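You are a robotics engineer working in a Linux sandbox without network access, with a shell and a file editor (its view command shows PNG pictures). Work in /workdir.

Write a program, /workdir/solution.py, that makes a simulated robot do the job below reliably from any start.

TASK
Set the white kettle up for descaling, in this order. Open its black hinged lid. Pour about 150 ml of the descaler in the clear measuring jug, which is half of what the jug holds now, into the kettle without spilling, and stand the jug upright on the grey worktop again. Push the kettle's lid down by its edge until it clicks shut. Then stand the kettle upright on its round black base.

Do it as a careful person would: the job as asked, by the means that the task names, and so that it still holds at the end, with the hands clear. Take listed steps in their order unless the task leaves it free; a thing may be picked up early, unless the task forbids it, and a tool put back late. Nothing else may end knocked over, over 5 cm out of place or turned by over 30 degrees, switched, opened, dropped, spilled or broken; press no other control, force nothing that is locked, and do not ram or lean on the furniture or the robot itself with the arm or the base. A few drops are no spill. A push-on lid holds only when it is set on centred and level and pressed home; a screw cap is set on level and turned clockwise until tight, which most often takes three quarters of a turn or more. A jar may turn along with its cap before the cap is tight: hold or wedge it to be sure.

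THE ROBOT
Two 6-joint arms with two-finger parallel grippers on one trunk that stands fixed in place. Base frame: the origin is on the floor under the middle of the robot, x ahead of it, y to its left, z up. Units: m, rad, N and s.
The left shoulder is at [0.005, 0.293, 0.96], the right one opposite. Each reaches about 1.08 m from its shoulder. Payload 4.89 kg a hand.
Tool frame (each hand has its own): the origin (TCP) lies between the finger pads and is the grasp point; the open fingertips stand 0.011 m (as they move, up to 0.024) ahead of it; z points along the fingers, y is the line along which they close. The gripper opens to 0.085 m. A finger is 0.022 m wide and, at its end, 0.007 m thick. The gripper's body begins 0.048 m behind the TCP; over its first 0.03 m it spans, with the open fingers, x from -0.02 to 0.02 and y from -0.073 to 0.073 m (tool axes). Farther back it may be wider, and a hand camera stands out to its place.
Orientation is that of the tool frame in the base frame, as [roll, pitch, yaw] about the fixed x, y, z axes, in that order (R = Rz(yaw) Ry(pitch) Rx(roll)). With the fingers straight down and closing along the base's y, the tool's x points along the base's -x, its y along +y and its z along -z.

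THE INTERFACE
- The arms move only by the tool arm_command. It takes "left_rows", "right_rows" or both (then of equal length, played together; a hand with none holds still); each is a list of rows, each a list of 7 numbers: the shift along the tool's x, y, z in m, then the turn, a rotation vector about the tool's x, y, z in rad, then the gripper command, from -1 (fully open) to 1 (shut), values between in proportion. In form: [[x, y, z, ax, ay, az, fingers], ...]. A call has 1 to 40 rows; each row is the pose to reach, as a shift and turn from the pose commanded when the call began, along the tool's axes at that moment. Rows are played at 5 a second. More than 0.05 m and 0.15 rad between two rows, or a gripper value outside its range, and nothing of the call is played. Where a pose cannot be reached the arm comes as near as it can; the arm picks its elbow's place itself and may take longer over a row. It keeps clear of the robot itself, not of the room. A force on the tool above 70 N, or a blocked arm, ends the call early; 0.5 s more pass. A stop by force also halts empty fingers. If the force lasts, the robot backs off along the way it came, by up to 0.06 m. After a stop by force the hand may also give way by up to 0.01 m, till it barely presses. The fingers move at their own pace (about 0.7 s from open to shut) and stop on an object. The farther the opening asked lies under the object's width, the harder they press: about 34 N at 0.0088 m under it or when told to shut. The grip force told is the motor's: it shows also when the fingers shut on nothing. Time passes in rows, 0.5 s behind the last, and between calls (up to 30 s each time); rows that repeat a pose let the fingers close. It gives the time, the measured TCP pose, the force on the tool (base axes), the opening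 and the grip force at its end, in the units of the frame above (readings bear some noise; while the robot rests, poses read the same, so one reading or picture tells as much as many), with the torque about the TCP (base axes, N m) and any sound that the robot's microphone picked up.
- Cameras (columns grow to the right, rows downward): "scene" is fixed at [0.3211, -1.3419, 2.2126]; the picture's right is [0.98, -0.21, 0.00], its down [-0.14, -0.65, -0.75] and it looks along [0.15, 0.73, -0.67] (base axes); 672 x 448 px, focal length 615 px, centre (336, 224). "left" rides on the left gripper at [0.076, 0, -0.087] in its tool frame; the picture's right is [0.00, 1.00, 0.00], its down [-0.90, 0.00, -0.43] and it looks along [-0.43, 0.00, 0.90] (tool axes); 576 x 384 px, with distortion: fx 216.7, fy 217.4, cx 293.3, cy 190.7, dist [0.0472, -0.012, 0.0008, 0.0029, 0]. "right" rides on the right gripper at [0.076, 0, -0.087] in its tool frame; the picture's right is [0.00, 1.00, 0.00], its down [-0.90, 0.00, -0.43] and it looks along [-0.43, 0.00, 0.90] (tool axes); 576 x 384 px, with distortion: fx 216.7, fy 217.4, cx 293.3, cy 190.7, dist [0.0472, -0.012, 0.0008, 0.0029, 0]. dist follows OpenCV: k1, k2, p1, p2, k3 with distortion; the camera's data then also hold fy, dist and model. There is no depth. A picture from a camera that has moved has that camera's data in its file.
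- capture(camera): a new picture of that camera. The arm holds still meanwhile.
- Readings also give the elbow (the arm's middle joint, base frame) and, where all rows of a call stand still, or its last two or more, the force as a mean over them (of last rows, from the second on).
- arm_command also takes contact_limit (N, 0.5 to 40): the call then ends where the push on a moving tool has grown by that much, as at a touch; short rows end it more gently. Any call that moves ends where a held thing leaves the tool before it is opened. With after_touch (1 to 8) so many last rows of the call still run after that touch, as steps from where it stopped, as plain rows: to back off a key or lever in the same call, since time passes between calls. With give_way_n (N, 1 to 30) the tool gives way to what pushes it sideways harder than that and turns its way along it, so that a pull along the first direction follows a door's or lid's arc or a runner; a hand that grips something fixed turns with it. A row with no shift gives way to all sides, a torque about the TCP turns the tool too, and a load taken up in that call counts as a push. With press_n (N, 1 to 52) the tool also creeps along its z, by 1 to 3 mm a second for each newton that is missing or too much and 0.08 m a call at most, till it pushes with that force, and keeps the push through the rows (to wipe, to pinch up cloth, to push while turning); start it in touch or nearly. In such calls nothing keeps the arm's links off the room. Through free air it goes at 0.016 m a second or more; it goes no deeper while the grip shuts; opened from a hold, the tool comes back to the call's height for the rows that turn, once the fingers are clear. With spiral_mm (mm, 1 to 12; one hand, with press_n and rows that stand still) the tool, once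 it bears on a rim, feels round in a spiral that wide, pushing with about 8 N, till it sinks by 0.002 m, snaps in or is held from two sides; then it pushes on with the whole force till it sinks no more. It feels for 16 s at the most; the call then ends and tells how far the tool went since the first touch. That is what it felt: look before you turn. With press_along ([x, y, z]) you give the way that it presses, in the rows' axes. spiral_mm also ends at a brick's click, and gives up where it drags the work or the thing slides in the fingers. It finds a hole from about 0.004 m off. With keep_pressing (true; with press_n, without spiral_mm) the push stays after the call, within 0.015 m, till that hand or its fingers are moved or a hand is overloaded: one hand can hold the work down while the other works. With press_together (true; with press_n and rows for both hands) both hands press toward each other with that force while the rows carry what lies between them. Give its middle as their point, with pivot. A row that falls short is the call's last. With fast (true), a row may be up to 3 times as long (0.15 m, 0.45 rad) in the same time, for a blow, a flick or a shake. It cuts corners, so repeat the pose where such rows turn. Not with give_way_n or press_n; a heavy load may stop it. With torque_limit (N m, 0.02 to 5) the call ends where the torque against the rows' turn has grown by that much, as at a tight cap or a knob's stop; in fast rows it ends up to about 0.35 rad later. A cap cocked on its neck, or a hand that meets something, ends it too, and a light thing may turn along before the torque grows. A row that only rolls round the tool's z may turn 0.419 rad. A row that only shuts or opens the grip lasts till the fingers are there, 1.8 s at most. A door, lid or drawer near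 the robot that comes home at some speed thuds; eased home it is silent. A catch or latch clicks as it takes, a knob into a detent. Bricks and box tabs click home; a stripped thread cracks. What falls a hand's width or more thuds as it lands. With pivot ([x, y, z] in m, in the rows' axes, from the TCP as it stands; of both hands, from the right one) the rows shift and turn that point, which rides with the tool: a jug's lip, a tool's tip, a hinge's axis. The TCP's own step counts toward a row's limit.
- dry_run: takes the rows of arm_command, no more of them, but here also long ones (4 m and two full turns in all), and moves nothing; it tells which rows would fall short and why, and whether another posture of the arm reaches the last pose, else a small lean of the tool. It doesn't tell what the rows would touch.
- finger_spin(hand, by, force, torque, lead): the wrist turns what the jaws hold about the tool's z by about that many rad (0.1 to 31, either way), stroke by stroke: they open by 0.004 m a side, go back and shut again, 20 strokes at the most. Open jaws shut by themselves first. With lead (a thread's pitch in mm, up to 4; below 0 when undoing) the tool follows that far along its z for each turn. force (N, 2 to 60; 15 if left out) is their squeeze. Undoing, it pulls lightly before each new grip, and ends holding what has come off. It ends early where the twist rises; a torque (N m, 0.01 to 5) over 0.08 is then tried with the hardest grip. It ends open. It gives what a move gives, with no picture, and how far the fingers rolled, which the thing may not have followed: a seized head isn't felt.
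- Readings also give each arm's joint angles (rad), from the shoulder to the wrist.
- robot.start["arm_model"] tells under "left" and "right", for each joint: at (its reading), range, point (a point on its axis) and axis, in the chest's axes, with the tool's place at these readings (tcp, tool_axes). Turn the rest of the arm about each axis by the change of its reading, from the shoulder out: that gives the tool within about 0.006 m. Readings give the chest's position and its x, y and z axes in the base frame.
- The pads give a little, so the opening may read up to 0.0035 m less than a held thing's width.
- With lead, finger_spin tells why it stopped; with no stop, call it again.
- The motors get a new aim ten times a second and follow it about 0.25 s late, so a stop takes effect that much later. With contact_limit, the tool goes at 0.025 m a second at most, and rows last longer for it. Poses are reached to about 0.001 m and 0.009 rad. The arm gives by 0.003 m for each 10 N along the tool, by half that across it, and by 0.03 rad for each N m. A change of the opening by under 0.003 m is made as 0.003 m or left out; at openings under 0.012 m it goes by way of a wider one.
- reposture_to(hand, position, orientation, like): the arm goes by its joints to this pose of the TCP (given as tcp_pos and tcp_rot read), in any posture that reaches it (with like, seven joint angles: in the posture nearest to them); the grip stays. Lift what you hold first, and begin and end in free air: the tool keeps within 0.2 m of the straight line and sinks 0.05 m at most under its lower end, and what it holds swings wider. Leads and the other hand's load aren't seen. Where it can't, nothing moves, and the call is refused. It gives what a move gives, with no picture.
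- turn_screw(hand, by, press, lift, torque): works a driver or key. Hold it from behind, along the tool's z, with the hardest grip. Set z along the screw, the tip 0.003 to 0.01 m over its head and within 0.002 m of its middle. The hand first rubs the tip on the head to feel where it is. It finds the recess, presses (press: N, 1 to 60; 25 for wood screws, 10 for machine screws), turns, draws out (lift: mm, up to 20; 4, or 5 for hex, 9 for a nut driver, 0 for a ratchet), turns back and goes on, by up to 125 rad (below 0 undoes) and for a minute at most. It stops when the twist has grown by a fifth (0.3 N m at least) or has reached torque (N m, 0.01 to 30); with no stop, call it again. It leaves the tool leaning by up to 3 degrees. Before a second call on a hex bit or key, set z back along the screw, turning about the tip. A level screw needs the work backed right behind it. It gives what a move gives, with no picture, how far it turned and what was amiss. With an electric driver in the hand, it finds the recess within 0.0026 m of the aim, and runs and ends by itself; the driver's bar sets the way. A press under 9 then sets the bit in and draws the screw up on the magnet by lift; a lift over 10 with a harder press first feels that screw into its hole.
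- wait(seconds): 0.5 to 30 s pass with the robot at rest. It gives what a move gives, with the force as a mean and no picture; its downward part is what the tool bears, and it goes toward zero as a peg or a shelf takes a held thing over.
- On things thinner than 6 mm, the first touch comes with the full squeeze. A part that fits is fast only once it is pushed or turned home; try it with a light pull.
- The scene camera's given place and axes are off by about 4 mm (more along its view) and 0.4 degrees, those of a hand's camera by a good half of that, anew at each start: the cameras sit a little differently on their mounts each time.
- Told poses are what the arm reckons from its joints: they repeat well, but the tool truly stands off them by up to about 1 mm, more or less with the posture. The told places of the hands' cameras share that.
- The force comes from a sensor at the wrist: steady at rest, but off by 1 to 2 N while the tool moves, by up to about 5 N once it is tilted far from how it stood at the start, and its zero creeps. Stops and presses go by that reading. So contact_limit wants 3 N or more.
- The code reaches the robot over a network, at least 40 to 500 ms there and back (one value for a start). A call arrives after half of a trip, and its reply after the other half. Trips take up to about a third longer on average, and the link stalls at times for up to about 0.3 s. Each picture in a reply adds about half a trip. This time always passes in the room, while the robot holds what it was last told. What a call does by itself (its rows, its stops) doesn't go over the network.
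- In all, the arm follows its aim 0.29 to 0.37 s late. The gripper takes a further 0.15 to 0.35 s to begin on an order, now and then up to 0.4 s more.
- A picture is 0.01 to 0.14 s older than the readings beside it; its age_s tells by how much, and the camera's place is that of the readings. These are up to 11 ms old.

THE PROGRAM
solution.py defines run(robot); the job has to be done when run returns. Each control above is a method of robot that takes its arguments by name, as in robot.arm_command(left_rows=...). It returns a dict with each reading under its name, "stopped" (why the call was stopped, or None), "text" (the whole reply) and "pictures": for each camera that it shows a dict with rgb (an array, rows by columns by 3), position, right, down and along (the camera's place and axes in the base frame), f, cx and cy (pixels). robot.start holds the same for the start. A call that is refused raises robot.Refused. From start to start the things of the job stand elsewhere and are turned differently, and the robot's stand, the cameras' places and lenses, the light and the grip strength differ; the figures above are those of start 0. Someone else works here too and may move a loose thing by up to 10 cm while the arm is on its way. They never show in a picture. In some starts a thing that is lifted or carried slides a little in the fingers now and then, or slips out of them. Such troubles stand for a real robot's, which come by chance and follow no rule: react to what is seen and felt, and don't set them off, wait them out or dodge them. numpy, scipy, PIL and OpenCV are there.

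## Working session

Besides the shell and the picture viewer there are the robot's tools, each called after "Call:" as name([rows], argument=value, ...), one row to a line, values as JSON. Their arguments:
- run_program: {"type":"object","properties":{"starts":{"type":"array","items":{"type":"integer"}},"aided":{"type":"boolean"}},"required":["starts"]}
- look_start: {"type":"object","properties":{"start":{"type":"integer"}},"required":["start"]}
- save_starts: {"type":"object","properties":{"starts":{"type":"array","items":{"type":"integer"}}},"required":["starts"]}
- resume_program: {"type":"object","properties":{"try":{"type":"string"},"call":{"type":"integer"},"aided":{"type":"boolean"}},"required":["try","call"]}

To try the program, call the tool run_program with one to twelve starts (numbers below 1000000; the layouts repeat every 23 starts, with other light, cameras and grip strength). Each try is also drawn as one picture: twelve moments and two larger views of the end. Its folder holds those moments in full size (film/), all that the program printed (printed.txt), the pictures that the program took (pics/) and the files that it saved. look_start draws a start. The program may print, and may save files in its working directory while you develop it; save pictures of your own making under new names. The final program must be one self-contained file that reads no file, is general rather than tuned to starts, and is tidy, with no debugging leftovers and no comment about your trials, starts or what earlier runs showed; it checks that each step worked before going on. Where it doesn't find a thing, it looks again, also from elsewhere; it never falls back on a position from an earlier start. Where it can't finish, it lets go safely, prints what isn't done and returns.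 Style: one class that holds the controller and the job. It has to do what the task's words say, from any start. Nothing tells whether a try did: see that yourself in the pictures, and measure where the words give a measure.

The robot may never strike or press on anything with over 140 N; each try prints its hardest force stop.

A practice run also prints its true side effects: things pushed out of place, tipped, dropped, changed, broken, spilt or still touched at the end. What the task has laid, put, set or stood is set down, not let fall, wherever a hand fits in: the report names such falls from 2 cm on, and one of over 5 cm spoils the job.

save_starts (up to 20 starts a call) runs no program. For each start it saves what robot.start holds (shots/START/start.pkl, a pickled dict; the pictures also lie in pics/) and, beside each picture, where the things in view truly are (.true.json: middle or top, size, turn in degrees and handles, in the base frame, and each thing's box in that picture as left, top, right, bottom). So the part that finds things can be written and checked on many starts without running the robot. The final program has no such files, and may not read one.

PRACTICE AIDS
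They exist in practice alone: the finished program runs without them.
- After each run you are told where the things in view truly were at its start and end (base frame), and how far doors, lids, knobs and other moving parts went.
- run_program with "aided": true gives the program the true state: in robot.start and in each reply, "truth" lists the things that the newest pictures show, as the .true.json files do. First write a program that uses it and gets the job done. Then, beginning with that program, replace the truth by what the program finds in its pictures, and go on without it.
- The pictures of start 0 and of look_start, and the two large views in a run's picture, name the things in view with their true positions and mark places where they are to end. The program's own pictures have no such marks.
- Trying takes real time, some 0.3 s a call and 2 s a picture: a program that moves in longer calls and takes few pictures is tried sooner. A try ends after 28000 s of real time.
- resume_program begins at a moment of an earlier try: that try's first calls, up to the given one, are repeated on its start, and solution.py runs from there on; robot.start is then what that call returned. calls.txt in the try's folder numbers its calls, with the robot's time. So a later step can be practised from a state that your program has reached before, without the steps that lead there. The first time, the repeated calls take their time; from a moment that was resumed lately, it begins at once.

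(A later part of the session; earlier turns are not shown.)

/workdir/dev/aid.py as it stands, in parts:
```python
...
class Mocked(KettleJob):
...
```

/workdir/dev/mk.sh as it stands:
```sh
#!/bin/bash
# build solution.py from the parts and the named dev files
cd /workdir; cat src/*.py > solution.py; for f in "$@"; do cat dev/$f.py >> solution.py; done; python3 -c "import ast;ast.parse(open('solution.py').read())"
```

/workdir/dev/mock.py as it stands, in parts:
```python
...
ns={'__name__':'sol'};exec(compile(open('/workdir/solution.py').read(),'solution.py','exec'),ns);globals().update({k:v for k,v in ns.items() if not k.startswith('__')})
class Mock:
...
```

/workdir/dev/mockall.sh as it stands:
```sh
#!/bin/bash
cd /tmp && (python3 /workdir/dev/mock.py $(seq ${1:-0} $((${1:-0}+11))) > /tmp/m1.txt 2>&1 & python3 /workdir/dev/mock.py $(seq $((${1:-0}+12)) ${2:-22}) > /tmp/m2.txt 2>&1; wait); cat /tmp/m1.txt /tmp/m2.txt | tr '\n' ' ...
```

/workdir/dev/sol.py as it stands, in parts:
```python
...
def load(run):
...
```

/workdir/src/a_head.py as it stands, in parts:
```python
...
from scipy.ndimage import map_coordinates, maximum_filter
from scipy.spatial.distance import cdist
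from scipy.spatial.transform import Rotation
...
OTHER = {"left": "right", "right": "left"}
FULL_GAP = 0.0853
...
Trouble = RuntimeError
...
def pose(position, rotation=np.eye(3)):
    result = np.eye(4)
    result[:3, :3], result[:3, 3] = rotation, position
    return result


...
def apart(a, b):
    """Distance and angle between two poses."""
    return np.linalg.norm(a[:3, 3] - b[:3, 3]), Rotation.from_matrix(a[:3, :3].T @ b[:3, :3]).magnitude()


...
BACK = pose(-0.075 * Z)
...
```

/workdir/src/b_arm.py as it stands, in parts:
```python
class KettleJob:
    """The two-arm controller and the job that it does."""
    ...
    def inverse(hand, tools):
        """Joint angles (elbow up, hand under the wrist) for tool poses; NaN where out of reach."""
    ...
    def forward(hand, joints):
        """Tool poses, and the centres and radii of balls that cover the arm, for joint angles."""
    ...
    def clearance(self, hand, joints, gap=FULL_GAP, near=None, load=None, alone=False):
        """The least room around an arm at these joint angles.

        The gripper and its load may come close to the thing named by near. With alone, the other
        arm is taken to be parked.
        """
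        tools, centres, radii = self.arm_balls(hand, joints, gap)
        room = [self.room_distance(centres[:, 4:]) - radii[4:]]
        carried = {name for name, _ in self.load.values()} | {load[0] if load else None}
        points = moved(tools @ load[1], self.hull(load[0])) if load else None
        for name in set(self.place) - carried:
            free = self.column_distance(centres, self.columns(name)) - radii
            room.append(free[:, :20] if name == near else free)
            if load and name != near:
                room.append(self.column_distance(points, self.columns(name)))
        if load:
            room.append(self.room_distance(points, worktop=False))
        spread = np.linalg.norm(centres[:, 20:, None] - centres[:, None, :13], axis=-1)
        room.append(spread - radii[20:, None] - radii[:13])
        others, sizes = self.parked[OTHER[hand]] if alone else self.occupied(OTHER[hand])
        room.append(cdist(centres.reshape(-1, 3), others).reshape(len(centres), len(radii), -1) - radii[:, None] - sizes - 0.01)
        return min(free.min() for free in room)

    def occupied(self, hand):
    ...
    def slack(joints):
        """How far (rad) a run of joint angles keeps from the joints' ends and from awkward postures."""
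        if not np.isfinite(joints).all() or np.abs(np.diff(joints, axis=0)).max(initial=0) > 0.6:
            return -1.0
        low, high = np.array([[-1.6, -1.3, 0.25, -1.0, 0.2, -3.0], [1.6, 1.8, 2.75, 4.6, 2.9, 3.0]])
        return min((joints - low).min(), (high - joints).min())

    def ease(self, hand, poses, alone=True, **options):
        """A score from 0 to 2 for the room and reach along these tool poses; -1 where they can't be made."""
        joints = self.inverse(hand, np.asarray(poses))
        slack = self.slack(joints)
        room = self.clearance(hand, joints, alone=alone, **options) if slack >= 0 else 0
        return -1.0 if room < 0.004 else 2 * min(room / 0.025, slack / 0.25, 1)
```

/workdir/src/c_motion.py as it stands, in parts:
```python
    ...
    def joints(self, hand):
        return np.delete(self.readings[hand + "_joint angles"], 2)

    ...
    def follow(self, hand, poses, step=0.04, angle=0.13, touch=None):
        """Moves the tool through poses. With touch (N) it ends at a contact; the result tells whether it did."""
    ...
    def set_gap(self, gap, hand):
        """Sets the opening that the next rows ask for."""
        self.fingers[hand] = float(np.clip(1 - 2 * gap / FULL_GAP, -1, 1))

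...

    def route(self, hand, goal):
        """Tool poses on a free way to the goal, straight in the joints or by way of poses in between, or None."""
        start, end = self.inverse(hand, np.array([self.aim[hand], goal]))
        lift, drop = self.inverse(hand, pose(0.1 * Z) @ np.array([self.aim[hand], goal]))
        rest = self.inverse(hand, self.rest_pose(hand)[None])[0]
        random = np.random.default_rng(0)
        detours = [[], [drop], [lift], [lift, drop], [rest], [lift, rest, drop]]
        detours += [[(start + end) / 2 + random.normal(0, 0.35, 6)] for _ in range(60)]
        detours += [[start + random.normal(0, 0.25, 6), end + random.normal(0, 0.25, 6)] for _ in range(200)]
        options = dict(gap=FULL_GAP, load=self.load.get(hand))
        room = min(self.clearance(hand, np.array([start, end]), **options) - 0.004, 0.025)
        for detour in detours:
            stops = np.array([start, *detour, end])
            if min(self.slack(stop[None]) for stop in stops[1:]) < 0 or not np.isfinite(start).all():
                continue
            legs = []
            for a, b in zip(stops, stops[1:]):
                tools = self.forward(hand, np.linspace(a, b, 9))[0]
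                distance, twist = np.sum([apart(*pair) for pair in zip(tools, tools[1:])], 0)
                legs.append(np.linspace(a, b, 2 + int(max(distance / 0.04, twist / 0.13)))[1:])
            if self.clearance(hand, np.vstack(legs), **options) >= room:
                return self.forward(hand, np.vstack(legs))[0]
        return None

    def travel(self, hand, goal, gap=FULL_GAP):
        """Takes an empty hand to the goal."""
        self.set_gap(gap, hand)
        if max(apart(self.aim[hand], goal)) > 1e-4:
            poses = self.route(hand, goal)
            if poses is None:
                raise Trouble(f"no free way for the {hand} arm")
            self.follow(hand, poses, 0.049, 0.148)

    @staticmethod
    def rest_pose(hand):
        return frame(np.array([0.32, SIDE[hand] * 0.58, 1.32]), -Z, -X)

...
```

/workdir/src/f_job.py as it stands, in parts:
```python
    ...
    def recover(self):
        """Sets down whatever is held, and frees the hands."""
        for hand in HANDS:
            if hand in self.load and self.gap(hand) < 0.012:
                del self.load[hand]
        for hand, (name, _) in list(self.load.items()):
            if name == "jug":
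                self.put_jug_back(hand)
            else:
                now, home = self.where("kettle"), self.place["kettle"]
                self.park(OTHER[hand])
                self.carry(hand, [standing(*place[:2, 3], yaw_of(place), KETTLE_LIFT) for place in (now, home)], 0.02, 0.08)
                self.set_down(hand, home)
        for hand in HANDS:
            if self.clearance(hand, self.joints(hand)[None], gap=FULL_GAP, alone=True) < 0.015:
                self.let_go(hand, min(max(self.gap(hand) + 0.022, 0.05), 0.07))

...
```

```bash
cd /workdir; grep -n "clearance(" src/*.py dev/aid.py; python3 - <<'E'
import re
p='src/b_arm.py';s=open(p).read()
s=s.replace('''"""The least room around an arm at these joint angles.''','''"""The least room around an arm at each of these sets of joint angles.''')
s=s.replace("        return min(free.min() for free in room)\n","        return np.min([free.reshape(len(joints), -1).min(1) for free in room], 0)\n")
s=s.replace("room = self.clearance(hand, joints, alone=alone, **options) if slack >= 0 else 0","room = self.clearance(hand, joints, alone=alone, **options).min() if slack >= 0 else 0")
open(p,'w').write(s)
p='src/f_job.py';s=open(p).read()
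s=s.replace("gap=FULL_GAP, alone=True) < 0.015","gap=FULL_GAP, alone=True)[0] < 0.015")
open(p,'w').write(s)
p='src/c_motion.py';s=open(p).read()
a=s.index("    def route(self");b=s.index("    def travel(")
s=s[:a]+'''    def route(self, hand, goal):
        """Tool poses on a free way to the goal, in legs that are straight in the joints; None if there is none."""
        ends = np.array([self.aim[hand], goal])
        stops = self.inverse(hand, np.vstack([ends, pose(0.1 * Z) @ ends, ends @ BACK, self.rest_pose(hand)[None]]))
        if not np.isfinite(stops[:2]).all():
            return None
        scatter = np.random.default_rng(0).normal(size=(30, *stops.shape)) * np.linspace(0.1, 0.5, 30)[:, None, None]
        stops = np.vstack([stops, *(stops + scatter)])
        stops = np.array([stop for k, stop in enumerate(stops) if k < 2 or self.slack(stop[None]) > 0.03])
        tight = self.clearance(hand, stops[:2]) - 0.004

        def free(joints):
            return self.clearance(hand, joints) >= np.minimum((tight + 0.02 * cdist(joints, stops[:2])).min(1), 0.025)

        stops = stops[free(stops)]
        costs = cdist(stops, stops) + 0.3
        for _ in range(400):
            onward = dijkstra(costs, indices=1, return_predecessors=True)[1]
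            here, legs = 0, []
            while onward[here] >= 0:
                ahead = onward[here]
                tools = self.forward(hand, np.linspace(stops[here], stops[ahead], 9))[0]
                distance, twist = np.sum([apart(*pair) for pair in zip(tools, tools[1:])], 0)
                legs.append(np.linspace(stops[here], stops[ahead], 2 + int(max(distance / 0.04, twist / 0.13)))[1:])
                if not free(legs[-1]).all():
                    costs[here, ahead] = costs[ahead, here] = np.inf
                    break
                here = ahead
            if here == 1 or not legs:
                return self.forward(hand, np.vstack(legs))[0] if legs else None
        return None

'''+s[b:]
open(p,'w').write(s)
p='src/a_head.py';s=open(p).read()
s=s.replace("from scipy.spatial.distance","from scipy.sparse.csgraph import dijkstra\nfrom scipy.spatial.distance")
open(p,'w').write(s)
E
cat >> dev/aid.py <<'E'
_route=KettleJob.route
def _timed(s,hand,goal):
    t=time.time();r=_route(s,hand,goal);t=time.time()-t
    if r is None or t>1: print('route%s%.1f'%('X' if r is None else '',t),end=' ')
    return r
Mocked.route=_timed
E
dev/mk.sh aid; time dev/mockall.sh
```

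```text
src/b_arm.py:144:    def clearance(self, hand, joints, gap=FULL_GAP, near=None, load=None, alone=False):
src/b_arm.py:188:        room = self.clearance(hand, joints, alone=alone, **options) if slack >= 0 else 0
src/c_motion.py:64:        room = min(self.clearance(hand, np.array([start, end]), **options) - 0.004, 0.025)
src/c_motion.py:74:            if self.clearance(hand, np.vstack(legs), **options) >= room:
src/f_job.py:114:            if self.clearance(hand, self.joints(hand)[None], gap=FULL_GAP, alone=True) < 0.015:
0: slide4 W P W Done.   sim 199 calls 84 cpu 4.1 
1: W P W Done.   sim 183 calls 74 cpu 3.5 
2: slide4 W P W Done.   sim 214 calls 83 cpu 3.8 
3: slide4 route1.9 route1.9 W routeX1.8 Trouble at 144 s: no free way for the left arm. routeX1.8 Skipping a view: no free way for the left arm P W Done.   sim 242 calls 89 cpu 11.4 
4: slide4 W P W Done.   sim 200 calls 84 cpu 4.6 
5: W P W Done.   sim 186 calls 74 cpu 3.6 
6: slide4 W P W Done.   sim 206 calls 82 cpu 3.6 
7: slide4 W P W Done.   sim 213 calls 84 cpu 11.6 
8: W P W Done.   sim 182 calls 74 cpu 3.1 
9: W P W Done.   sim 189 calls 76 cpu 3.3 
10: slide4 W P W Done.   sim 206 calls 84 cpu 3.8 
11: slide4 W P W Done.   sim 208 calls 84 cpu 3.5 
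12: slide4 W P W Done.   sim 230 calls 87 cpu 4.8 
13: slide4 W P W Done.   sim 213 calls 84 cpu 4.2 
14: W P W Done.   sim 193 calls 76 cpu 3.2 
15: slide4 W P W Done.   sim 196 calls 82 cpu 3.9 
16: slide4 W P W Done.   sim 226 calls 84 cpu 3.8 
17: W P W Done.   sim 194 calls 74 cpu 3.3 
18: slide4 W P W Done.   sim 199 calls 82 cpu 3.1 
19: W P W Done.   sim 184 calls 74 cpu 3.4 
20: W routeX1.7 Trouble at 128 s: no free way for the left arm. routeX1.7 Skipping a view: no free way for the left arm P W Done.   sim 221 calls 81 cpu 8.9 
21: W P W Done.   sim 174 calls 74 cpu 3.0 
22: slide4 W P W Done.   sim 207 calls 84 cpu 13.5 
real	1m0.773s
user	1m55.451s
sys	0m0.228s
```

```bash
cd /workdir; cat > /tmp/r1.py <<'E'
import sys;sys.argv=['x'];exec(open('/workdir/dev/mock.py').read().split("if __name__")[0])
np.set_printoptions(precision=3,suppress=True,linewidth=150)
import traceback
M=ns['Mocked'];old=M.route
def route(s,hand,goal):
    r=old(s,hand,goal)
    if r is None:
        J=s.inverse(hand,np.array([s.aim[hand],goal]));print('\nFAIL',[f.name for f in traceback.extract_stack()[-6:-1]],hand,J,s.clearance(hand,J),s.aim[hand][:3,3],goal[:3,3],'other',s.aim[OTHER[hand]][:3,3],s.joints(OTHER[hand]),s.load.keys())
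        print(s.clearance(hand,np.linspace(*J,15)));print(s.clearance(hand,np.linspace(*J,15),alone=True))
    return r
M.route=route
for k in(3,20): ns['run'](Mock(k))
E
python3 /tmp/r1.py
```

```text
slide4 route1.8 route1.9 W routeX1.7 
FAIL ['inspect', 'look', 'go_to_view', 'park', 'travel'] left [[ 1.21   0.278  2.005  3.336  2.586  2.61 ]
 [-1.006 -0.382  1.394  1.013  1.571 -1.006]] [0.04  0.083] [ 0.33  -0.091  1.136] [0.32 0.58 1.32] other [0.517 0.067 1.096] [ 0.597  0.366  1.263  1.663  1.521 -2.544] dict_keys([])
[ 0.04   0.044 -0.    -0.042 -0.061 -0.049  0.013  0.079  0.081  0.109  0.096  0.087  0.084  0.085  0.083]
[0.04  0.049 0.057 0.062 0.081 0.107 0.116 0.088 0.081 0.109 0.096 0.087 0.084 0.085 0.083]
Trouble at 144 s: no free way for the left arm.
routeX1.7 
FAIL ['survey', 'look', 'go_to_view', 'park', 'travel'] left [[ 1.21   0.278  2.005  3.336  2.586  2.61 ]
 [-1.006 -0.382  1.394  1.013  1.571 -1.006]] [0.04  0.083] [ 0.33  -0.091  1.136] [0.32 0.58 1.32] other [0.517 0.067 1.096] [ 0.597  0.366  1.263  1.663  1.521 -2.544] dict_keys([])
[ 0.04   0.044 -0.    -0.042 -0.061 -0.049  0.013  0.079  0.081  0.109  0.096  0.087  0.084  0.085  0.083]
[0.04  0.049 0.057 0.062 0.081 0.107 0.116 0.088 0.081 0.109 0.096 0.087 0.084 0.085 0.083]
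Skipping a view: no free way for the left arm
Poured 150 ml of 300 ml.
W Done.
W routeX1.7 
FAIL ['inspect', 'look', 'go_to_view', 'park', 'travel'] left [[ 1.241  0.178  2.116  3.23   2.686  2.743]
 [-1.006 -0.382  1.394  1.013  1.571 -1.006]] [0.037 0.083] [ 0.305 -0.039  1.136] [0.32 0.58 1.32] other [0.488 0.138 1.096] [ 0.711  0.454  1.14   1.638  1.53  -2.325] dict_keys([])
[ 0.037  0.045  0.018 -0.032 -0.069 -0.082 -0.051  0.004  0.077  0.096  0.094  0.085  0.082  0.084  0.083]
[0.037 0.045 0.041 0.046 0.05  0.091 0.111 0.115 0.106 0.096 0.094 0.085 0.082 0.084 0.083]
Trouble at 128 s: no free way for the left arm.
routeX1.6 
FAIL ['survey', 'look', 'go_to_view', 'park', 'travel'] left [[ 1.241  0.178  2.116  3.23   2.686  2.743]
 [-1.006 -0.382  1.394  1.013  1.571 -1.006]] [0.037 0.083] [ 0.305 -0.039  1.136] [0.32 0.58 1.32] other [0.488 0.138 1.096] [ 0.711  0.454  1.14   1.638  1.53  -2.325] dict_keys([])
[ 0.037  0.045  0.018 -0.032 -0.069 -0.082 -0.051  0.004  0.077  0.096  0.094  0.085  0.082  0.084  0.083]
[0.037 0.045 0.041 0.046 0.05  0.091 0.111 0.115 0.106 0.096 0.094 0.085 0.082 0.084 0.083]
Skipping a view: no free way for the left arm
Poured 150 ml of 300 ml.
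W Done.
```

```bash
cd /workdir; python3 - <<'E'
p='src/c_motion.py';s=open(p).read()
a=s.index("    def travel(");b=s.index("    @staticmethod\n    def rest_pose")
s=s[:a]+'''    def travel(self, hand, goal, gap=FULL_GAP, ask_way=True):
        """Takes an empty hand to the goal; the other arm makes way where it has to and is free to."""
        self.set_gap(gap, hand)
        if max(apart(self.aim[hand], goal)) > 1e-4:
            poses = self.route(hand, goal)
            if poses is None and ask_way and not self.load:
                self.travel(OTHER[hand], self.rest_pose(OTHER[hand]), ask_way=False)
                poses = self.route(hand, goal)
            if poses is None:
                raise Trouble(f"no free way for the {hand} arm")
            self.follow(hand, poses, 0.049, 0.148)

'''+s[b:]
open(p,'w').write(s)
E
dev/mk.sh aid; time dev/mockall.sh | grep -v "^[0-9]*: \(slide4 \)\?W P W Done"; dev/mk.sh aid dump
```

```text
3: slide4 route1.9 route1.9 W routeX1.7 P W Done.   sim 231 calls 84 cpu 9.0 
20: W routeX1.7 P W Done.   sim 209 calls 76 cpu 6.4 
real	0m57.437s
user	1m49.148s
sys	0m0.339s
```

Call:
run_program(starts=[2,3,5,13], aided=true)

```text
start 2: the program ran to its end; ended at 336 s after 137 calls; force stops 0; side effects: measuring jug tipped; spilled 144 ml or g; measuring jug is still touched; something was spilt; picture: runs/024_start2/film.png
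truly, at the start (base frame, m): kettle lid middle [0.414, -0.156, 1.109], turned to -0.0 degrees (shut 0.0, open 82.0); measuring jug middle [0.524, 0.18, 0.982], turned -113.0 degrees; kettle middle [0.412, -0.128, 1.008], turned 95.0 degrees; sink unit worktop top [0.649, -0.025, 0.91], turned -90.0 degrees; kettle base top [0.798, -0.191, 0.927], turned -100.0 degrees; kettle switch middle [0.506, -0.096, 0.932], turned to -0.0 degrees (shut 0.0, open 14.0)
truly, at the end (base frame, m): kettle lid middle [0.796, -0.193, 1.125], turned to -0.0 degrees (shut 0.0, open 82.0); measuring jug middle [0.568, 0.026, 1.252], turned 140.0 degrees; kettle middle [0.785, -0.167, 1.024], turned 115.0 degrees; sink unit worktop top [0.649, -0.025, 0.91], turned -90.0 degrees
truly, parts that move: kettle lid turns from 0 (shut) to 82 (open) degrees: -0 at the start, -0 to 82 on the way, -0 at the end; kettle switch turns from 0 (shut) to 14 (open) degrees: -0 at the start, -0 to -0 on the way, 0 at the end; tap spout turns from 0 (shut) to 60 (open) degrees: 0 at the start, 0 to 0 on the way, 0 at the end; top sink unit drawer slides from 0 (shut) to 475 (open) mm: 0 at the start, 0 to 0 on the way, 0 at the end; second sink unit drawer slides from 0 (shut) to 475 (open) mm: 0 at the start, 0 to 0 on the way, 0 at the end
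Poured 158 ml of 304 ml.
Done.

start 3: the program ran to its end; ended at 588 s after 225 calls; force stops 0; side effects: measuring jug tipped; spilled 145 ml or g; measuring jug is still touched; something was spilt; picture: runs/024_start3/film.png
truly, at the start (base frame, m): kettle lid middle [0.545, -0.124, 1.109], turned to -0.0 degrees (shut 0.0, open 82.0); measuring jug middle [0.517, 0.132, 0.982], turned -90.0 degrees; kettle middle [0.537, -0.151, 1.008], turned -106.0 degrees; sink unit worktop top [0.699, -0.075, 0.91], turned -90.0 degrees; kettle base top [0.896, -0.208, 0.927], turned -93.0 degrees; kettle switch middle [0.437, -0.148, 0.932], turned to -0.0 degrees (shut 0.0, open 14.0)
truly, at the end (base frame, m): kettle lid middle [0.892, -0.212, 1.125], turned to -0.0 degrees (shut 0.0, open 82.0); measuring jug middle [0.473, -0.053, 1.243], turned 121.0 degrees; kettle middle [0.864, -0.208, 1.024], turned 173.0 degrees; sink unit worktop top [0.699, -0.075, 0.91], turned -90.0 degrees
truly, parts that move: kettle lid turns from 0 (shut) to 82 (open) degrees: -0 at the start, -0 to 81.8 on the way, -0 at the end; kettle switch turns from 0 (shut) to 14 (open) degrees: -0 at the start, -0 to -0 on the way, 0 at the end; top sink unit drawer slides from 0 (shut) to 475 (open) mm: 0 at the start, 0 to 0 on the way, 0 at the end; second sink unit drawer slides from 0 (shut) to 475 (open) mm: 0 at the start, 0 to 0 on the way, 0 at the end; tap spout turns from 0 (shut) to 60 (open) degrees: 0 at the start, 0 to 0 on the way, 0 at the end; top left spares cabinet drawer slides from 0 (shut) to 117 (open) mm: 0 at the start, 0 to 0 on the way, 0 at the end; middle left spares cabinet drawer slides from 0 (shut) to 117 (open) mm: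 0 at the start, 0 to 0 on the way, 0 at the end; bottom left spares cabinet drawer slides from 0 (shut) to 117 (open) mm: 0 at the start, 0 to 0 on the way, 0 at the end
Trouble at 108 s: the left arm didn't get there: it fell short.
Skipping a view: the left arm didn't get there: it fell short
Trouble at 194 s: the left arm didn't get there: it fell short.
Skipping a view: the left arm didn't get there: it fell short
Trouble at 279 s: the left arm didn't get there: it fell short.
Skipping a view: the left arm didn't get there: it fell short
Poured 154 ml of 304 ml.
Done.

start 5: the program ran to its end; ended at 291 s after 126 calls; force stops 0; side effects: measuring jug tipped; spilled 147 ml or g; measuring jug is still touched; something was spilt; picture: runs/024_start5/film.png
truly, at the start (base frame, m): kettle lid middle [0.508, -0.227, 1.109], turned to -0.0 degrees (shut 0.0, open 82.0); measuring jug middle [0.479, 0.065, 0.982], turned 110.0 degrees; kettle middle [0.48, -0.231, 1.008], turned -171.0 degrees; sink unit worktop top [0.649, -0.075, 0.91], turned -90.0 degrees; kettle base top [0.829, -0.128, 0.927], turned -62.0 degrees
truly, at the end (base frame, m): kettle lid middle [0.827, -0.125, 1.125], turned to -0.0 degrees (shut 0.0, open 82.0); measuring jug middle [0.575, -0.003, 1.252], turned -110.0 degrees; kettle middle [0.8, -0.131, 1.024], turned -166.0 degrees; sink unit worktop top [0.649, -0.075, 0.91], turned -90.0 degrees; kettle switch middle [0.754, -0.042, 0.948], turned to -0.0 degrees (shut 0.0, open 14.0); crumpled cloth middle [0.723, 0.121, 0.942], turned -150.0 degrees
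truly, parts that move: kettle lid turns from 0 (shut) to 82 (open) degrees: -0 at the start, -0 to 82 on the way, -0 at the end; kettle switch turns from 0 (shut) to 14 (open) degrees: -0 at the start, -0 to -0 on the way, -0 at the end; top sink unit drawer slides from 0 (shut) to 475 (open) mm: 0 at the start, 0 to 0 on the way, 0 at the end; top left spares cabinet drawer slides from 0 (shut) to 117 (open) mm: 0 at the start, 0 to 0 on the way, 0 at the end
Poured 154 ml of 300 ml.
Done.

start 13: the program ran to its end; ended at 704 s after 264 calls; force stops 0; side effects: measuring jug tipped; spilled 145 ml or g; measuring jug is still touched; something was spilt; picture: runs/024_start13/film.png
truly, at the start (base frame, m): kettle lid middle [0.436, -0.038, 1.109], turned to -0.0 degrees (shut 0.0, open 82.0); measuring jug middle [0.431, 0.192, 0.982], turned -23.0 degrees; kettle middle [0.464, -0.039, 1.008], turned -1.0 degrees; sink unit worktop top [0.649, -0.025, 0.91], turned -90.0 degrees; kettle base top [0.85, -0.078, 0.927], turned 11.0 degrees; kettle switch middle [0.487, -0.136, 0.932], turned to -0.0 degrees (shut 0.0, open 14.0)
truly, at the end (base frame, m): kettle lid middle [0.635, -0.015, 1.109], turned to -0.0 degrees (shut 0.0, open 82.0); measuring jug middle [0.467, -0.048, 1.248], turned 169.0 degrees; kettle middle [0.613, -0.033, 1.008], turned -138.0 degrees; kettle base top [0.85, -0.078, 0.927], turned 11.0 degrees; kettle switch middle [0.531, 0.022, 0.932], turned to 0.0 degrees (shut 0.0, open 14.0)
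truly, parts that move: kettle lid turns from 0 (shut) to 82 (open) degrees: -0 at the start, -0 to 82 on the way, -0 at the end; kettle switch turns from 0 (shut) to 14 (open) degrees: -0 at the start, -0 to -0 on the way, 0 at the end; top sink unit drawer slides from 0 (shut) to 475 (open) mm: 0 at the start, 0 to 0 on the way, 0 at the end; second sink unit drawer slides from 0 (shut) to 475 (open) mm: 0 at the start, 0 to 0 on the way, 0 at the end; top left spares cabinet drawer slides from 0 (shut) to 117 (open) mm: 0 at the start, 0 to 0 on the way, 0 at the end; middle left spares cabinet drawer slides from 0 (shut) to 117 (open) mm: 0 at the start, 0 to 0 on the way, 0 at the end; tap spout turns from 0 (shut) to 60 (open) degrees: 0 at the start, 0 to 0 on the way, 0 at the end; tap lever turns from 0 (shut) to 40 (open) degrees: -0 at the start, -0 to -0 on the way, -0 at the end
Trouble at 112 s: the jug is sliding out of the fingers.
Poured 150 ml of 298 ml.
Trouble at 340 s: the kettle isn't where it was.
Trouble at 413 s: the kettle isn't where it was.
Trouble at 490 s: the kettle isn't where it was.
Trouble at 564 s: the kettle isn't where it was.
Trouble at 636 s: the kettle isn't where it was.
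Not done: standing the kettle on its base.
```

```bash
cd /workdir; cat runs/024_start13/events.txt | cut -c1-150 | sed -n 1,200p
```

```text
   21 search survey/look 5 kettle q0.49/331 err [-2 -2 0|0.0 0.0 0.9]
   21 search survey/look 5 base q0.67/127 err [-1 -2 0|0.0 0.0 -78.6]
   21 search survey/look 5 jug q0.41/237 err [-1 1 0|0.0 0.0 -1.9]
   21 lid 0 q0.05/56 -0.0
   31 fit take/reach_for 6 kettle q0.43/73 mv [1 0 -1|-0.0 0.0 -0.8] err [-1 -2 -1|-0.0 0.0 0.2]
   51 fit inspect/look 7 kettle q0.49/117 mv [2 -1 1|0.0 -0.1 0.4] err [0 0 1|0.0 -0.1 -0.5]
   51 lid 0 q0.04/31 -0.0
   58 fit take/reach_for 8 kettle q0.41/92 mv [-1 -2 1|-0.1 -0.0 -0.1] err [-1 -2 1|-0.1 -0.0 -0.6]
   82 fit inspect/look 9 kettle q0.53/149 mv [-2 -4 2|0.1 0.0 1.3] err [-3 -5 2|0.1 0.0 0.7]
   82 lid 1 q0.44/26 82.0
   91 fit inspect/look 10 jug q0.55/95 mv [1 -2 -1|-0.1 -0.1 2.6] err [0 -1 -1|-0.1 -0.1 0.7]
   96 fit take/reach_for 11 jug q0.55/78 mv [0 0 -1|-0.1 -0.0 -1.9] err [0 -1 -1|-0.1 -0.0 -1.2]
  104 fit pour/check_hold 12 jug* q0.61/54 mv [-3 0 0|-0.0 2.0 -0.7] err [0 -1 0|0.0 0.2 -1.4] gap51.7/20
  109 fit pour/check_kettle 13 kettle q0.46/151 mv [2 5 -1|-0.0 -0.0 -0.5] err [-1 0 -1|-0.0 -0.0 0.2]
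  109 lid 1 q0.40/34 82.0
  112 fit pour/check_hold 14 jug* q0.61/60 mv [-2 0 -26|-0.0 -0.1 0.6] err [0 -1 -1|-0.0 -0.1 -1.6] gap48.4/15
  112 RECOVER
  116 fit recover/put_jug_back 15 jug* q0.59/61 mv [1 -1 -2|0.1 -0.6 0.5] err [0 -1 -1|0.1 -0.2 -0.9] gap48.4/20
  119 fit recover/put_jug_back 16 jug* q0.59/60 mv [1 -1 0|-0.2 -0.1 0.0] err [0 -2 -1|-0.2 -0.4 -1.4] gap48.4/20
  124 touch carry set_down short 23.6 [ 0.   0.3 -2.4]
  150 search survey/look 19 kettle q0.40/392 err [-3 -1 0|0.0 0.0 -0.2]
  150 search survey/look 19 base q0.71/126 err [-2 -2 0|0.0 0.0 145.6]
  150 search survey/look 19 jug q0.39/223 err [-1 0 0|0.0 0.0 -1.1]
  150 lid 1 q0.43/70 82.0
  165 fit inspect/look 20 jug q0.55/95 mv [1 -2 -2|-0.1 -0.0 2.3] err [0 -1 -2|-0.1 -0.0 1.2]
  170 fit take/reach_for 21 jug q0.55/78 mv [0 0 -1|-0.1 -0.0 -1.9] err [0 -1 -1|-0.1 -0.0 -0.7]
  178 fit pour/check_hold 22 jug* q0.61/54 mv [-3 0 0|0.0 2.0 -0.6] err [-1 0 -1|0.1 0.3 -2.5] gap51.3/20
  183 fit pour/check_kettle 23 kettle q0.46/151 mv [1 1 -1|-0.0 0.1 0.3] err [-2 0 -1|-0.0 0.1 0.1]
  183 lid 1 q0.39/34 82.0
  185 fit pour/check_hold 24 jug* q0.59/54 mv [1 0 0|-0.3 -0.3 -0.6] err [1 -1 -1|-0.3 -0.6 -2.2] gap51.3/20
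  185 fit pour/check_kettle 25 kettle q0.46/151 mv [0 0 -1|-0.1 0.1 0.1] err [-2 0 -1|-0.1 0.1 0.2]
  185 lid 1 q0.32/34 82.0
  192 fit pour/check_hold 26 jug* q0.65/54 mv [-2 1 0|0.2 0.3 1.4] err [0 0 -1|0.2 -0.0 -1.0] gap51.3/20
  192 fit pour/check_kettle 27 kettle q0.47/151 mv [0 0 -1|-0.0 0.1 -0.1] err [-1 0 -1|-0.0 0.1 0.1]
  192 lid 1 q0.39/34 82.0
  198 fit pour/check_hold 28 jug* q0.60/53 mv [-1 0 -1|-0.0 -0.5 0.3] err [0 0 -3|-0.0 -0.8 -0.7] gap51.3/20
  204 fit gauge/check_hold 29 jug* q0.53/54 mv [-1 -1 3|-0.0 0.9 -1.8] err [0 -1 -1|-0.3 -0.5 -2.1] gap50.8/20
  204 level tilt 43.1 294.0 13.0/2.9
  208 fit gauge/check_hold 30 jug* q0.55/54 mv [0 0 -1|-0.0 0.1 0.9] err [-1 -3 -1|-2.3 0.0 -1.7] gap50.8/20
  208 level tilt 40.9 300.0 14.6/6.0
  208 GAUGE expected 300 read 298
  208 fit meter/check_kettle 31 kettle q0.48/151 mv [0 0 -1|-0.0 0.1 -0.1] err [-1 0 -1|-0.0 0.1 0.0]
  208 lid 1 q0.39/34 82.0
  208 tip 67.1
  215 fit meter/check_hold 32 jug* q0.61/54 mv [-3 0 2|0.2 1.1 -0.6] err [-1 -7 0|-5.4 -0.6 -3.1] gap49.9/18
  215 tip 67.1
  222 fit meter/check_hold 33 jug* q0.61/54 mv [0 1 0|0.1 0.2 -0.4] err [-2 -7 1|-6.3 -0.2 -3.2] gap49.9/18
  226 fit gauge/check_hold 34 jug* q0.51/54 mv [-1 -1 -1|-0.4 0.2 1.6] err [-1 -4 -1|-3.2 0.2 -1.3] gap49.9/18
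  226 level tilt 43.8 172.0 13.6/1.8
  230 fit gauge/check_hold 35 jug* q0.55/54 mv [0 0 0|-0.2 0.1 -0.2] err [-2 -2 0|-1.1 0.2 -1.3] gap49.9/18
  230 level tilt 40.9 172.0 13.1/3.8
  230 GAUGE expected 161 read 172
  230 fit meter/check_kettle 36 kettle q0.48/151 mv [0 0 -1|-0.0 0.1 0.0] err [-1 0 -1|-0.0 0.1 0.0]
  230 lid 1 q0.40/34 81.8
  230 tip 68.2
  238 fit meter/check_hold 37 jug* q0.60/53 mv [0 0 2|0.3 -0.2 0.4] err [-1 -5 1|-4.4 -0.5 -1.5] gap49.9/18
  238 tip 68.2
  244 fit meter/check_hold 38 jug* q0.61/53 mv [0 1 0|0.1 -0.2 -0.2] err [0 -2 0|-2.3 -0.4 -1.2] gap49.9/18
  249 fit gauge/check_hold 39 jug* q0.47/55 mv [0 -1 -1|-0.1 0.5 0.1] err [-1 -2 -1|-1.3 0.0 -1.1] gap49.9/18
  249 level tilt 43.5 148.0 11.7/2.6
  253 fit gauge/check_hold 40 jug* q0.53/54 mv [0 0 0|0.1 -0.0 -0.1] err [-1 -1 0|-0.9 0.5 -1.2] gap49.9/18
  253 level tilt 41.0 148.0 12.1/3.6
  253 GAUGE expected 145 read 148
  261 fit pour/put_jug_back 41 jug* q0.65/54 mv [6 -1 -10|-0.5 -2.8 3.3] err [0 -2 -1|-0.6 -0.2 -0.4] gap48.4/19
  266 fit pour/put_jug_back 42 jug* q0.59/55 mv [2 -2 -4|-0.1 -1.1 0.3] err [-2 -2 0|-0.2 0.7 -1.4] gap48.0/18
  272 touch carry set_down short 30.0 [-0.1  0.8 -3.2]
  284 fit inspect/look 43 jug q0.57/100 mv [3 -2 -1|-0.0 -0.1 4.8] err [0 -2 -1|-0.0 -0.1 1.1]
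  293 fit shut_lid/reach_for 44 kettle q0.32/128 mv [1 -1 2|-0.0 0.1 -0.4] err [0 -1 2|-0.0 0.1 -0.4]
  305 touch shut_lid insist short 9.8 [0.3 0.4 2.1]
  310 fit inspect/look 45 kettle q0.47/115 mv [-1 2 2|0.0 -0.1 -0.4] err [0 2 2|0.0 -0.1 -0.7]
  310 lid 0 q0.07/25 -0.0
  317 fit take/reach_for 46 kettle q0.62/66 mv [0 -4 -2|0.0 -0.0 2.0] err [0 -3 -2|0.0 -0.0 1.3]
  334 fit seat_kettle/follow_kettle 48 kettle* q0.32/115 mv [10 18 -8|-0.3 -3.9 -10.3] err [-4 13 17|19.2 2.4 7.9] gap38.7/18
  334 fit seat_kettle/follow_kettle 48 base q0.66/83 mv [-2 -2 -3|0.1 -0.1 0.5] err [0 -1 -3|0.1 0.2 146.1]
  340 NOFIT seat_kettle/follow_kettle 50 kettle* q0.19/131 mv [-15 -7 10|-8.4 0.8 -4.5] err [-15 24 29|49.2 -0.3 24.6] gap22.9/20
  340 RECOVER
  356 touch carry set_down short 27.9 [ 1.4  0.7 -3.3]
  379 search survey/look 53 kettle q0.48/322 err [0 -3 0|0.0 0.0 0.2]
  379 search survey/look 53 base q0.70/115 err [-3 -3 0|0.0 0.0 108.4]
  379 search survey/look 53 jug q0.43/223 err [-2 -1 0|0.0 0.0 0.8]
  379 lid 0 q0.08/79 -0.0
  390 fit take/reach_for 54 kettle q0.57/67 mv [0 0 -2|0.0 0.0 1.1] err [0 -3 -2|0.0 0.0 1.2]
  408 fit seat_kettle/follow_kettle 56 kettle* q0.29/143 mv [9 7 -25|-9.1 -2.0 -10.9] err [-5 9 -2|9.9 3.0 6.9] gap43.1/16
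  408 fit seat_kettle/follow_kettle 56 base q0.54/77 mv [1 -3 -2|0.0 0.0 0.8] err [0 -1 -2|-0.0 0.0 109.1]
  413 NOFIT seat_kettle/follow_kettle 58 kettle* q0.17/133 mv [13 -7 -13|-3.0 -6.1 -3.4] err [-23 59 41|55.9 5.5 21.8] gap22.9/21
  413 RECOVER
  427 touch carry set_down short 32.7 [ 1.2 -0.4 -6.8]
  453 search survey/look 61 kettle q0.47/343 err [1 -1 0|0.0 0.0 -0.1]
  453 search survey/look 61 base q0.68/126 err [-2 -3 0|0.0 0.0 84.9]
  453 search survey/look 61 jug q0.43/246 err [-1 -2 0|0.0 0.0 -0.3]
  453 lid 0 q0.12/73 -0.0
  466 fit take/reach_for 62 kettle q0.48/99 mv [-1 -1 -1|0.0 0.1 1.3] err [0 -3 -1|0.0 0.1 1.2]
  484 fit seat_kettle/follow_kettle 64 kettle* q0.36/185 mv [8 4 -22|-18.5 -3.9 -18.4] err [-4 6 -1|1.0 0.1 0.2] gap39.2/18
  484 fit seat_kettle/follow_kettle 64 base q0.77/84 mv [1 -2 -3|0.0 0.0 1.5] err [0 -2 -3|-0.0 0.1 86.4]
  490 NOFIT seat_kettle/follow_kettle 66 kettle* q0.14/122 mv [9 -16 -1|-1.5 -3.3 5.5] err [-13 49 39|48.0 1.3 19.3] gap22.9/21
  490 RECOVER
  504 touch carry set_down short 44.6 [ 2.  -1.2 -5.8]
  531 search survey/look 69 kettle q0.49/362 err [2 -1 0|0.0 0.0 0.1]
  531 search survey/look 69 base q0.71/106 err [-2 -3 0|0.0 0.0 109.5]
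  531 search survey/look 69 jug q0.42/226 err [-2 -2 0|0.0 0.0 -1.7]
  531 lid 0 q0.14/96 -0.0
  543 fit take/reach_for 70 kettle q0.48/97 mv [-2 -2 0|0.1 0.1 1.5] err [1 -3 0|0.1 0.1 1.5]
  559 fit seat_kettle/follow_kettle 72 kettle* q0.32/135 mv [23 16 -27|-13.7 -6.2 -19.7] err [5 18 -2|4.6 -0.7 -1.0] gap39.6/19
  559 fit seat_kettle/follow_kettle 72 base q0.75/81 mv [1 -3 -3|0.0 0.0 3.8] err [0 -2 -3|-0.0 0.0 113.3]
  564 NOFIT seat_kettle/follow_kettle 74 kettle* q0.19/129 mv [-25 -1 29|-2.4 11.1 -2.0] err [-24 8 45|37.7 10.9 27.1] gap22.9/20
  564 RECOVER
  577 touch carry set_down short 43.2 [ 1.8 -1.7 -5. ]
  603 search survey/look 77 kettle q0.49/381 err [2 0 0|0.0 0.0 -0.0]
  603 search survey/look 77 base q0.73/103 err [-2 -3 0|-0.0 -0.0 -116.8]
  603 search survey/look 77 jug q0.41/243 err [-2 -2 0|0.0 0.0 -0.4]
  603 lid 0 q0.12/93 -0.0
  614 fit take/reach_for 78 kettle q0.47/98 mv [-2 -2 0|0.1 0.2 1.0] err [1 -2 0|0.1 0.2 1.0]
  631 fit seat_kettle/follow_kettle 80 kettle* q0.39/184 mv [9 6 -26|-17.0 -4.5 -17.5] err [-4 5 -3|0.5 0.6 0.2] gap40.7/16
  631 fit seat_kettle/follow_kettle 80 base q0.68/73 mv [-3 1 -3|-0.0 -0.0 -0.3] err [0 -1 -3|-0.0 -0.0 -117.2]
  636 NOFIT seat_kettle/follow_kettle 82 kettle* q0.13/150 mv [-1 13 -7|3.2 1.0 -1.6] err [-14 22 9|40.4 1.1 33.7] gap22.9/21
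  636 RECOVER
  649 touch carry set_down short 41.7 [ 1.1 -3.1 -3.9]
  671 fit take/reach_for 83 jug q0.65/76 mv [2 1 0|0.1 -0.0 0.1] err [0 -1 0|0.1 -0.0 -0.2]
```

View /workdir/runs/024_start13/film.png

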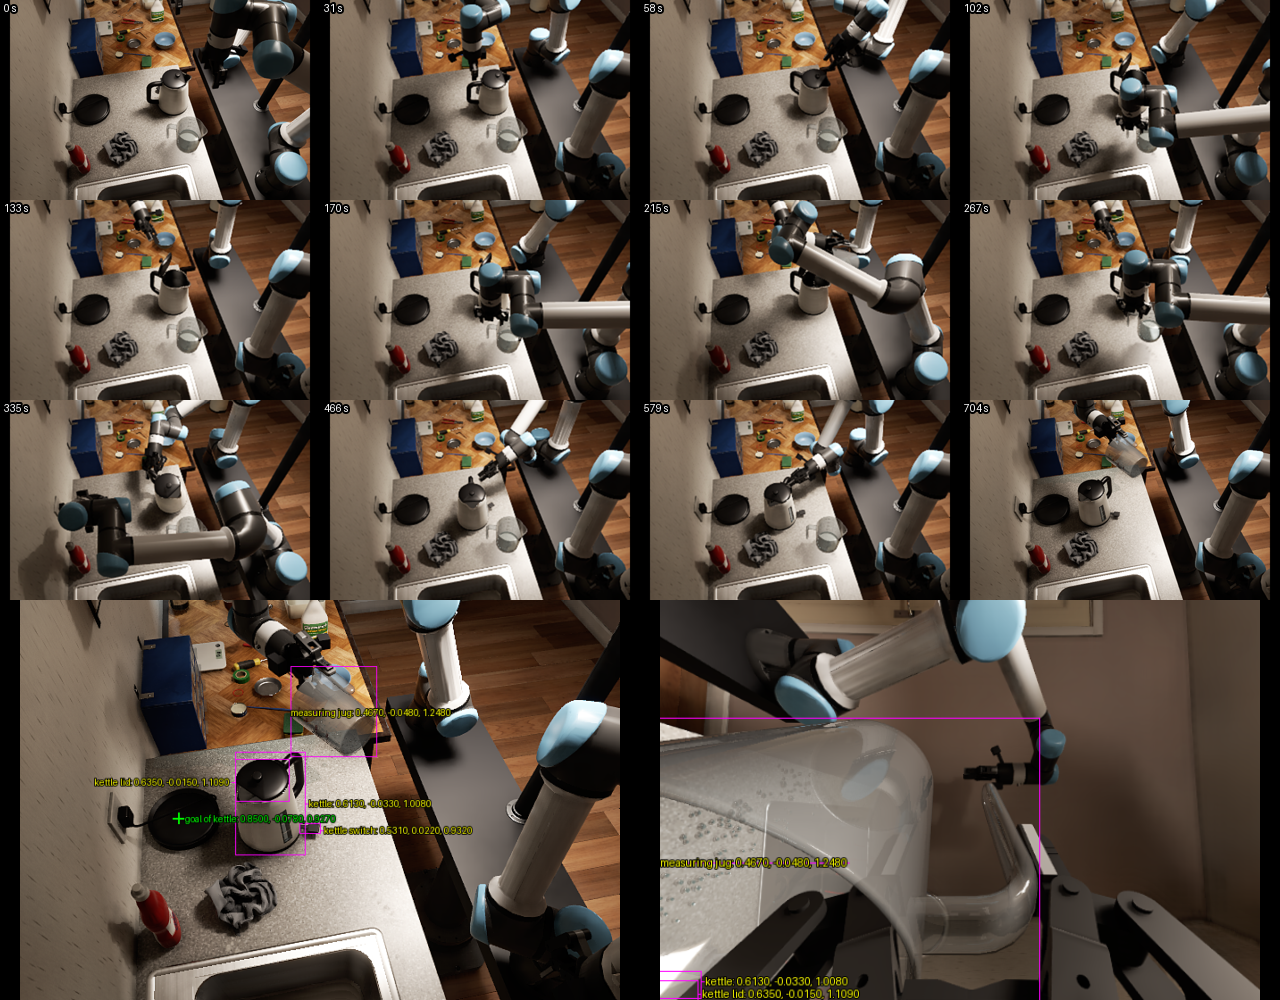

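```bash
cd /workdir; ls runs | tr '\n' ' '; for r in 020_start1 021_start5 021_start9 024_start2 024_start3 024_start5; do echo $r; grep -A40 -m1 -B1 "kettle\*" runs/$r/events.txt | grep -v " base q\|jug" | head -12| cut -c1-140; done
```

```text
002_start1 004_start0 005_start0 006_start0 007_start0 008_start0 009_start0 010_start0 011_start0 012_start1 012_start2 012_start3 012_start4 012_start5 012_start6 013_start1 013_start2 013_start3 013_start6 013_start7 013_start9 014_start0 015_start0 016_start9 017_start9 018_start0 018_start1 018_start2 018_start3 018_start6 018_start9 019_start0 019_start1 019_start2 019_start3 019_start6 019_start9 020_start1 020_start2 020_start5 021_start5 021_start9 022_start5 023_start1 023_start5 024_start13 024_start2 024_start3 024_start5 020_start1
 192 conf take/reach_for/snap [30] kettle q0.57 sh67 lid0/-1.00 moved [2 3 1][-0. -0. -0.6] err [-1 3 1][-0. -0. 0.2]
 205 conf seat_kettle/follow_kettle/snap [31, 32] kettle* q0.46 sh118 lid0/0.15 moved [8 -3 -8][1.8 -3.1 2.4] err [1 -3 1][0.6 -0.2 2.2] gap
 209 conf seat_kettle/follow_kettle/snap [33, 34] kettle* q0.42 sh171 lid0/0.02 moved [2 9 -3][-0.6 -1.6 -3.3] err [1 0 -1][-1.2 -1.2 0.4] g
 221 conf seat_kettle/follow_kettle/snap [35, 36] kettle* q0.40 sh158 lid0/0.03 moved [2 -1 -1][1.1 0.5 0.2] err [0 0 1][-0.1 0.1 0.6] gap45
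 232 conf seat_kettle/follow_kettle/snap [37, 38] kettle q0.43 sh198 lid0/0.03 moved [-2 1 0][-0. 0. -1.7] err [0 1 1][-0.1 -0.1 0.3]
021_start5
   34 fit take/reach_for 6 kettle q0.48/90 mv [-1 0 0|-0.0 0.0 0.5] err [0 1 0|-0.0 0.0 -0.3]
   51 fit seat_kettle/follow_kettle 8 kettle* q0.39/134 mv [-8 -1 14|0.6 5.3 -0.8] err [5 2 1|1.5 -2.0 0.5] gap33.9/41
   55 fit seat_kettle/follow_kettle 10 kettle* q0.42/145 mv [-8 -6 3|-1.9 2.4 -0.4] err [-2 -4 2|-0.1 -0.3 0.1] gap33.9/40
   66 fit seat_kettle/follow_kettle 12 kettle* q0.41/148 mv [1 0 -3|-1.5 1.3 0.3] err [1 2 1|-0.1 -0.1 -0.7] gap32.9/35
   78 fit seat_kettle/follow_kettle 14 kettle q0.51/206 mv [-2 -6 -1|-0.0 -0.0 3.1] err [1 2 0|0.0 -0.2 -0.3]
   93 fit take/reach_for 15 kettle q0.56/60 mv [0 1 0|0.0 0.1 -1.0] err [1 3 1|0.1 -0.1 -1.3]
   99 RECOVER
  124 search survey/look 18 kettle q0.48/326 err [2 3 1|0.1 -0.0 -0.8]
  124 lid 0 q0.13/38 -0.0
  138 fit take/reach_for 19 kettle q0.58/61 mv [-2 0 0|0.0 0.0 -1.8] err [0 3 1|0.1 -0.0 -2.5]
  143 RECOVER
  169 search survey/look 22 kettle q0.50/326 err [2 3 1|0.0 -0.1 -0.8]
021_start9
   31 fit take/reach_for 6 kettle q0.43/92 mv [3 1 0|0.0 0.0 -0.7] err [1 2 0|0.0 0.0 -0.4]
   47 fit seat_kettle/follow_kettle 8 kettle* q0.47/100 mv [-16 -1 15|-0.9 8.0 -1.9] err [-2 4 -2|0.8 -0.5 -0.8] gap33.2/38
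   53 fit seat_kettle/follow_kettle 10 kettle* q0.50/104 mv [-5 -7 4|-1.4 1.6 2.7] err [-5 -1 1|0.1 0.4 1.6] gap32.8/39
   65 fit seat_kettle/follow_kettle 12 kettle* q0.39/152 mv [4 -4 1|-0.5 0.6 0.0] err [-1 0 1|0.5 0.5 0.0] gap32.4/39
   68 fit seat_kettle/follow_kettle 14 kettle* q0.38/152 mv [0 -2 1|-0.5 -0.0 0.3] err [0 -1 1|0.2 0.1 0.3] gap32.4/39
   80 fit seat_kettle/follow_kettle 16 kettle q0.52/205 mv [-2 0 -1|-0.0 -0.0 0.1] err [0 1 0|0.1 -0.1 -0.5]
   93 fit take/reach_for 17 kettle q0.59/63 mv [-1 0 0|-0.0 0.0 1.1] err [0 0 1|0.1 -0.0 0.6]
  110 fit seat_kettle/follow_kettle 19 kettle* q0.45/153 mv [-14 -8 13|-4.0 8.2 -2.1] err [1 -1 -1|-1.3 -0.2 -0.4] gap33.2/33
  113 fit seat_kettle/follow_kettle 21 kettle* q0.46/152 mv [0 -10 0|-1.7 0.1 3.3] err [1 -1 -1|-0.8 -0.2 -0.1] gap33.2/34
  118 fit seat_kettle/follow_kettle 23 kettle* q0.46/155 mv [0 -2 0|-0.4 0.1 0.7] err [0 0 0|-0.4 0.3 -0.1] gap33.2/34
  127 RECOVER
024_start2
  236 fit take/reach_for 36 kettle q0.39/104 mv [1 3 1|-0.1 0.2 -0.9] err [0 2 1|-0.1 0.2 -1.8]
  250 fit seat_kettle/follow_kettle 38 kettle* q0.42/104 mv [-17 19 13|7.2 6.0 -1.7] err [-6 -3 2|0.8 0.0 2.7] gap37.5/36
  256 fit seat_kettle/follow_kettle 40 kettle* q0.38/130 mv [10 20 -8|2.9 -1.5 -8.8] err [2 1 -2|0.2 -1.6 -1.9] gap37.2/34
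  267 fit seat_kettle/follow_kettle 42 kettle* q0.44/152 mv [-2 9 0|1.2 -0.2 -2.6] err [-1 0 0|-0.8 -1.2 -1.6] gap37.2/34
  270 fit seat_kettle/follow_kettle 44 kettle* q0.44/153 mv [1 1 -1|0.0 0.5 -0.1] err [0 -2 -2|-1.1 -1.0 -1.4] gap37.2/34
  277 touch carry set_down short 21.4 [-3.8 -3.  -7.6]
  283 fit seat_kettle/follow_kettle 46 kettle q0.45/210 mv [2 0 -2|0.1 -0.0 -0.2] err [1 -1 -1|0.1 -0.2 -0.9]
024_start3
  492 fit take/reach_for 60 kettle q0.44/108 mv [0 4 0|-0.1 0.1 -0.7] err [1 2 0|-0.1 0.1 -0.3]
  507 fit seat_kettle/follow_kettle 62 kettle* q0.48/102 mv [3 22 -6|6.5 -1.1 -6.8] err [-3 2 -2|1.1 1.0 -0.8] gap44.2/26
  513 fit seat_kettle/follow_kettle 64 kettle* q0.36/132 mv [-2 22 1|4.9 0.8 -5.6] err [-5 1 -1|1.2 1.7 -0.3] gap44.5/26
  525 fit seat_kettle/follow_kettle 66 kettle* q0.42/182 mv [3 10 2|1.7 -1.5 -4.5] err [-2 -2 0|-0.0 0.1 0.1] gap44.5/26
  528 fit seat_kettle/follow_kettle 68 kettle* q0.41/183 mv [-1 2 0|0.5 -0.1 -0.9] err [-1 -3 0|-0.2 -0.3 -0.3] gap44.5/26
  534 touch carry set_down short 26.4 [ -1.9   0.3 -11.7]
  540 fit seat_kettle/follow_kettle 70 kettle q0.48/232 mv [2 5 -2|0.0 -0.1 -0.9] err [1 0 -1|-0.0 -0.1 -0.1]
024_start5
  195 fit take/reach_for 34 kettle q0.63/69 mv [3 -5 0|0.0 0.0 2.7] err [0 -1 0|0.0 0.0 1.4]
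  210 fit seat_kettle/follow_kettle 36 kettle* q0.50/129 mv [-4 -17 10|-4.5 5.1 4.5] err [2 -1 0|0.2 -0.6 0.7] gap37.4/38
  214 fit seat_kettle/follow_kettle 38 kettle* q0.54/149 mv [0 -13 -2|-2.8 0.4 3.6] err [1 0 1|0.3 -0.2 0.2] gap37.1/38
  226 fit seat_kettle/follow_kettle 40 kettle* q0.44/150 mv [0 -11 -3|-1.8 -0.6 2.3] err [2 -2 2|0.2 -0.5 -0.3] gap37.1/38
  229 fit seat_kettle/follow_kettle 42 kettle* q0.47/150 mv [0 -2 0|-0.2 0.2 0.9] err [0 -1 1|0.7 -0.2 -0.7] gap37.1/38
  235 touch carry set_down short 21.4 [  0.3   1.5 -11.7]
  241 fit seat_kettle/follow_kettle 44 kettle q0.52/176 mv [0 -6 0|0.0 0.0 3.8] err [1 -2 1|-0.2 -0.2 0.8]
```

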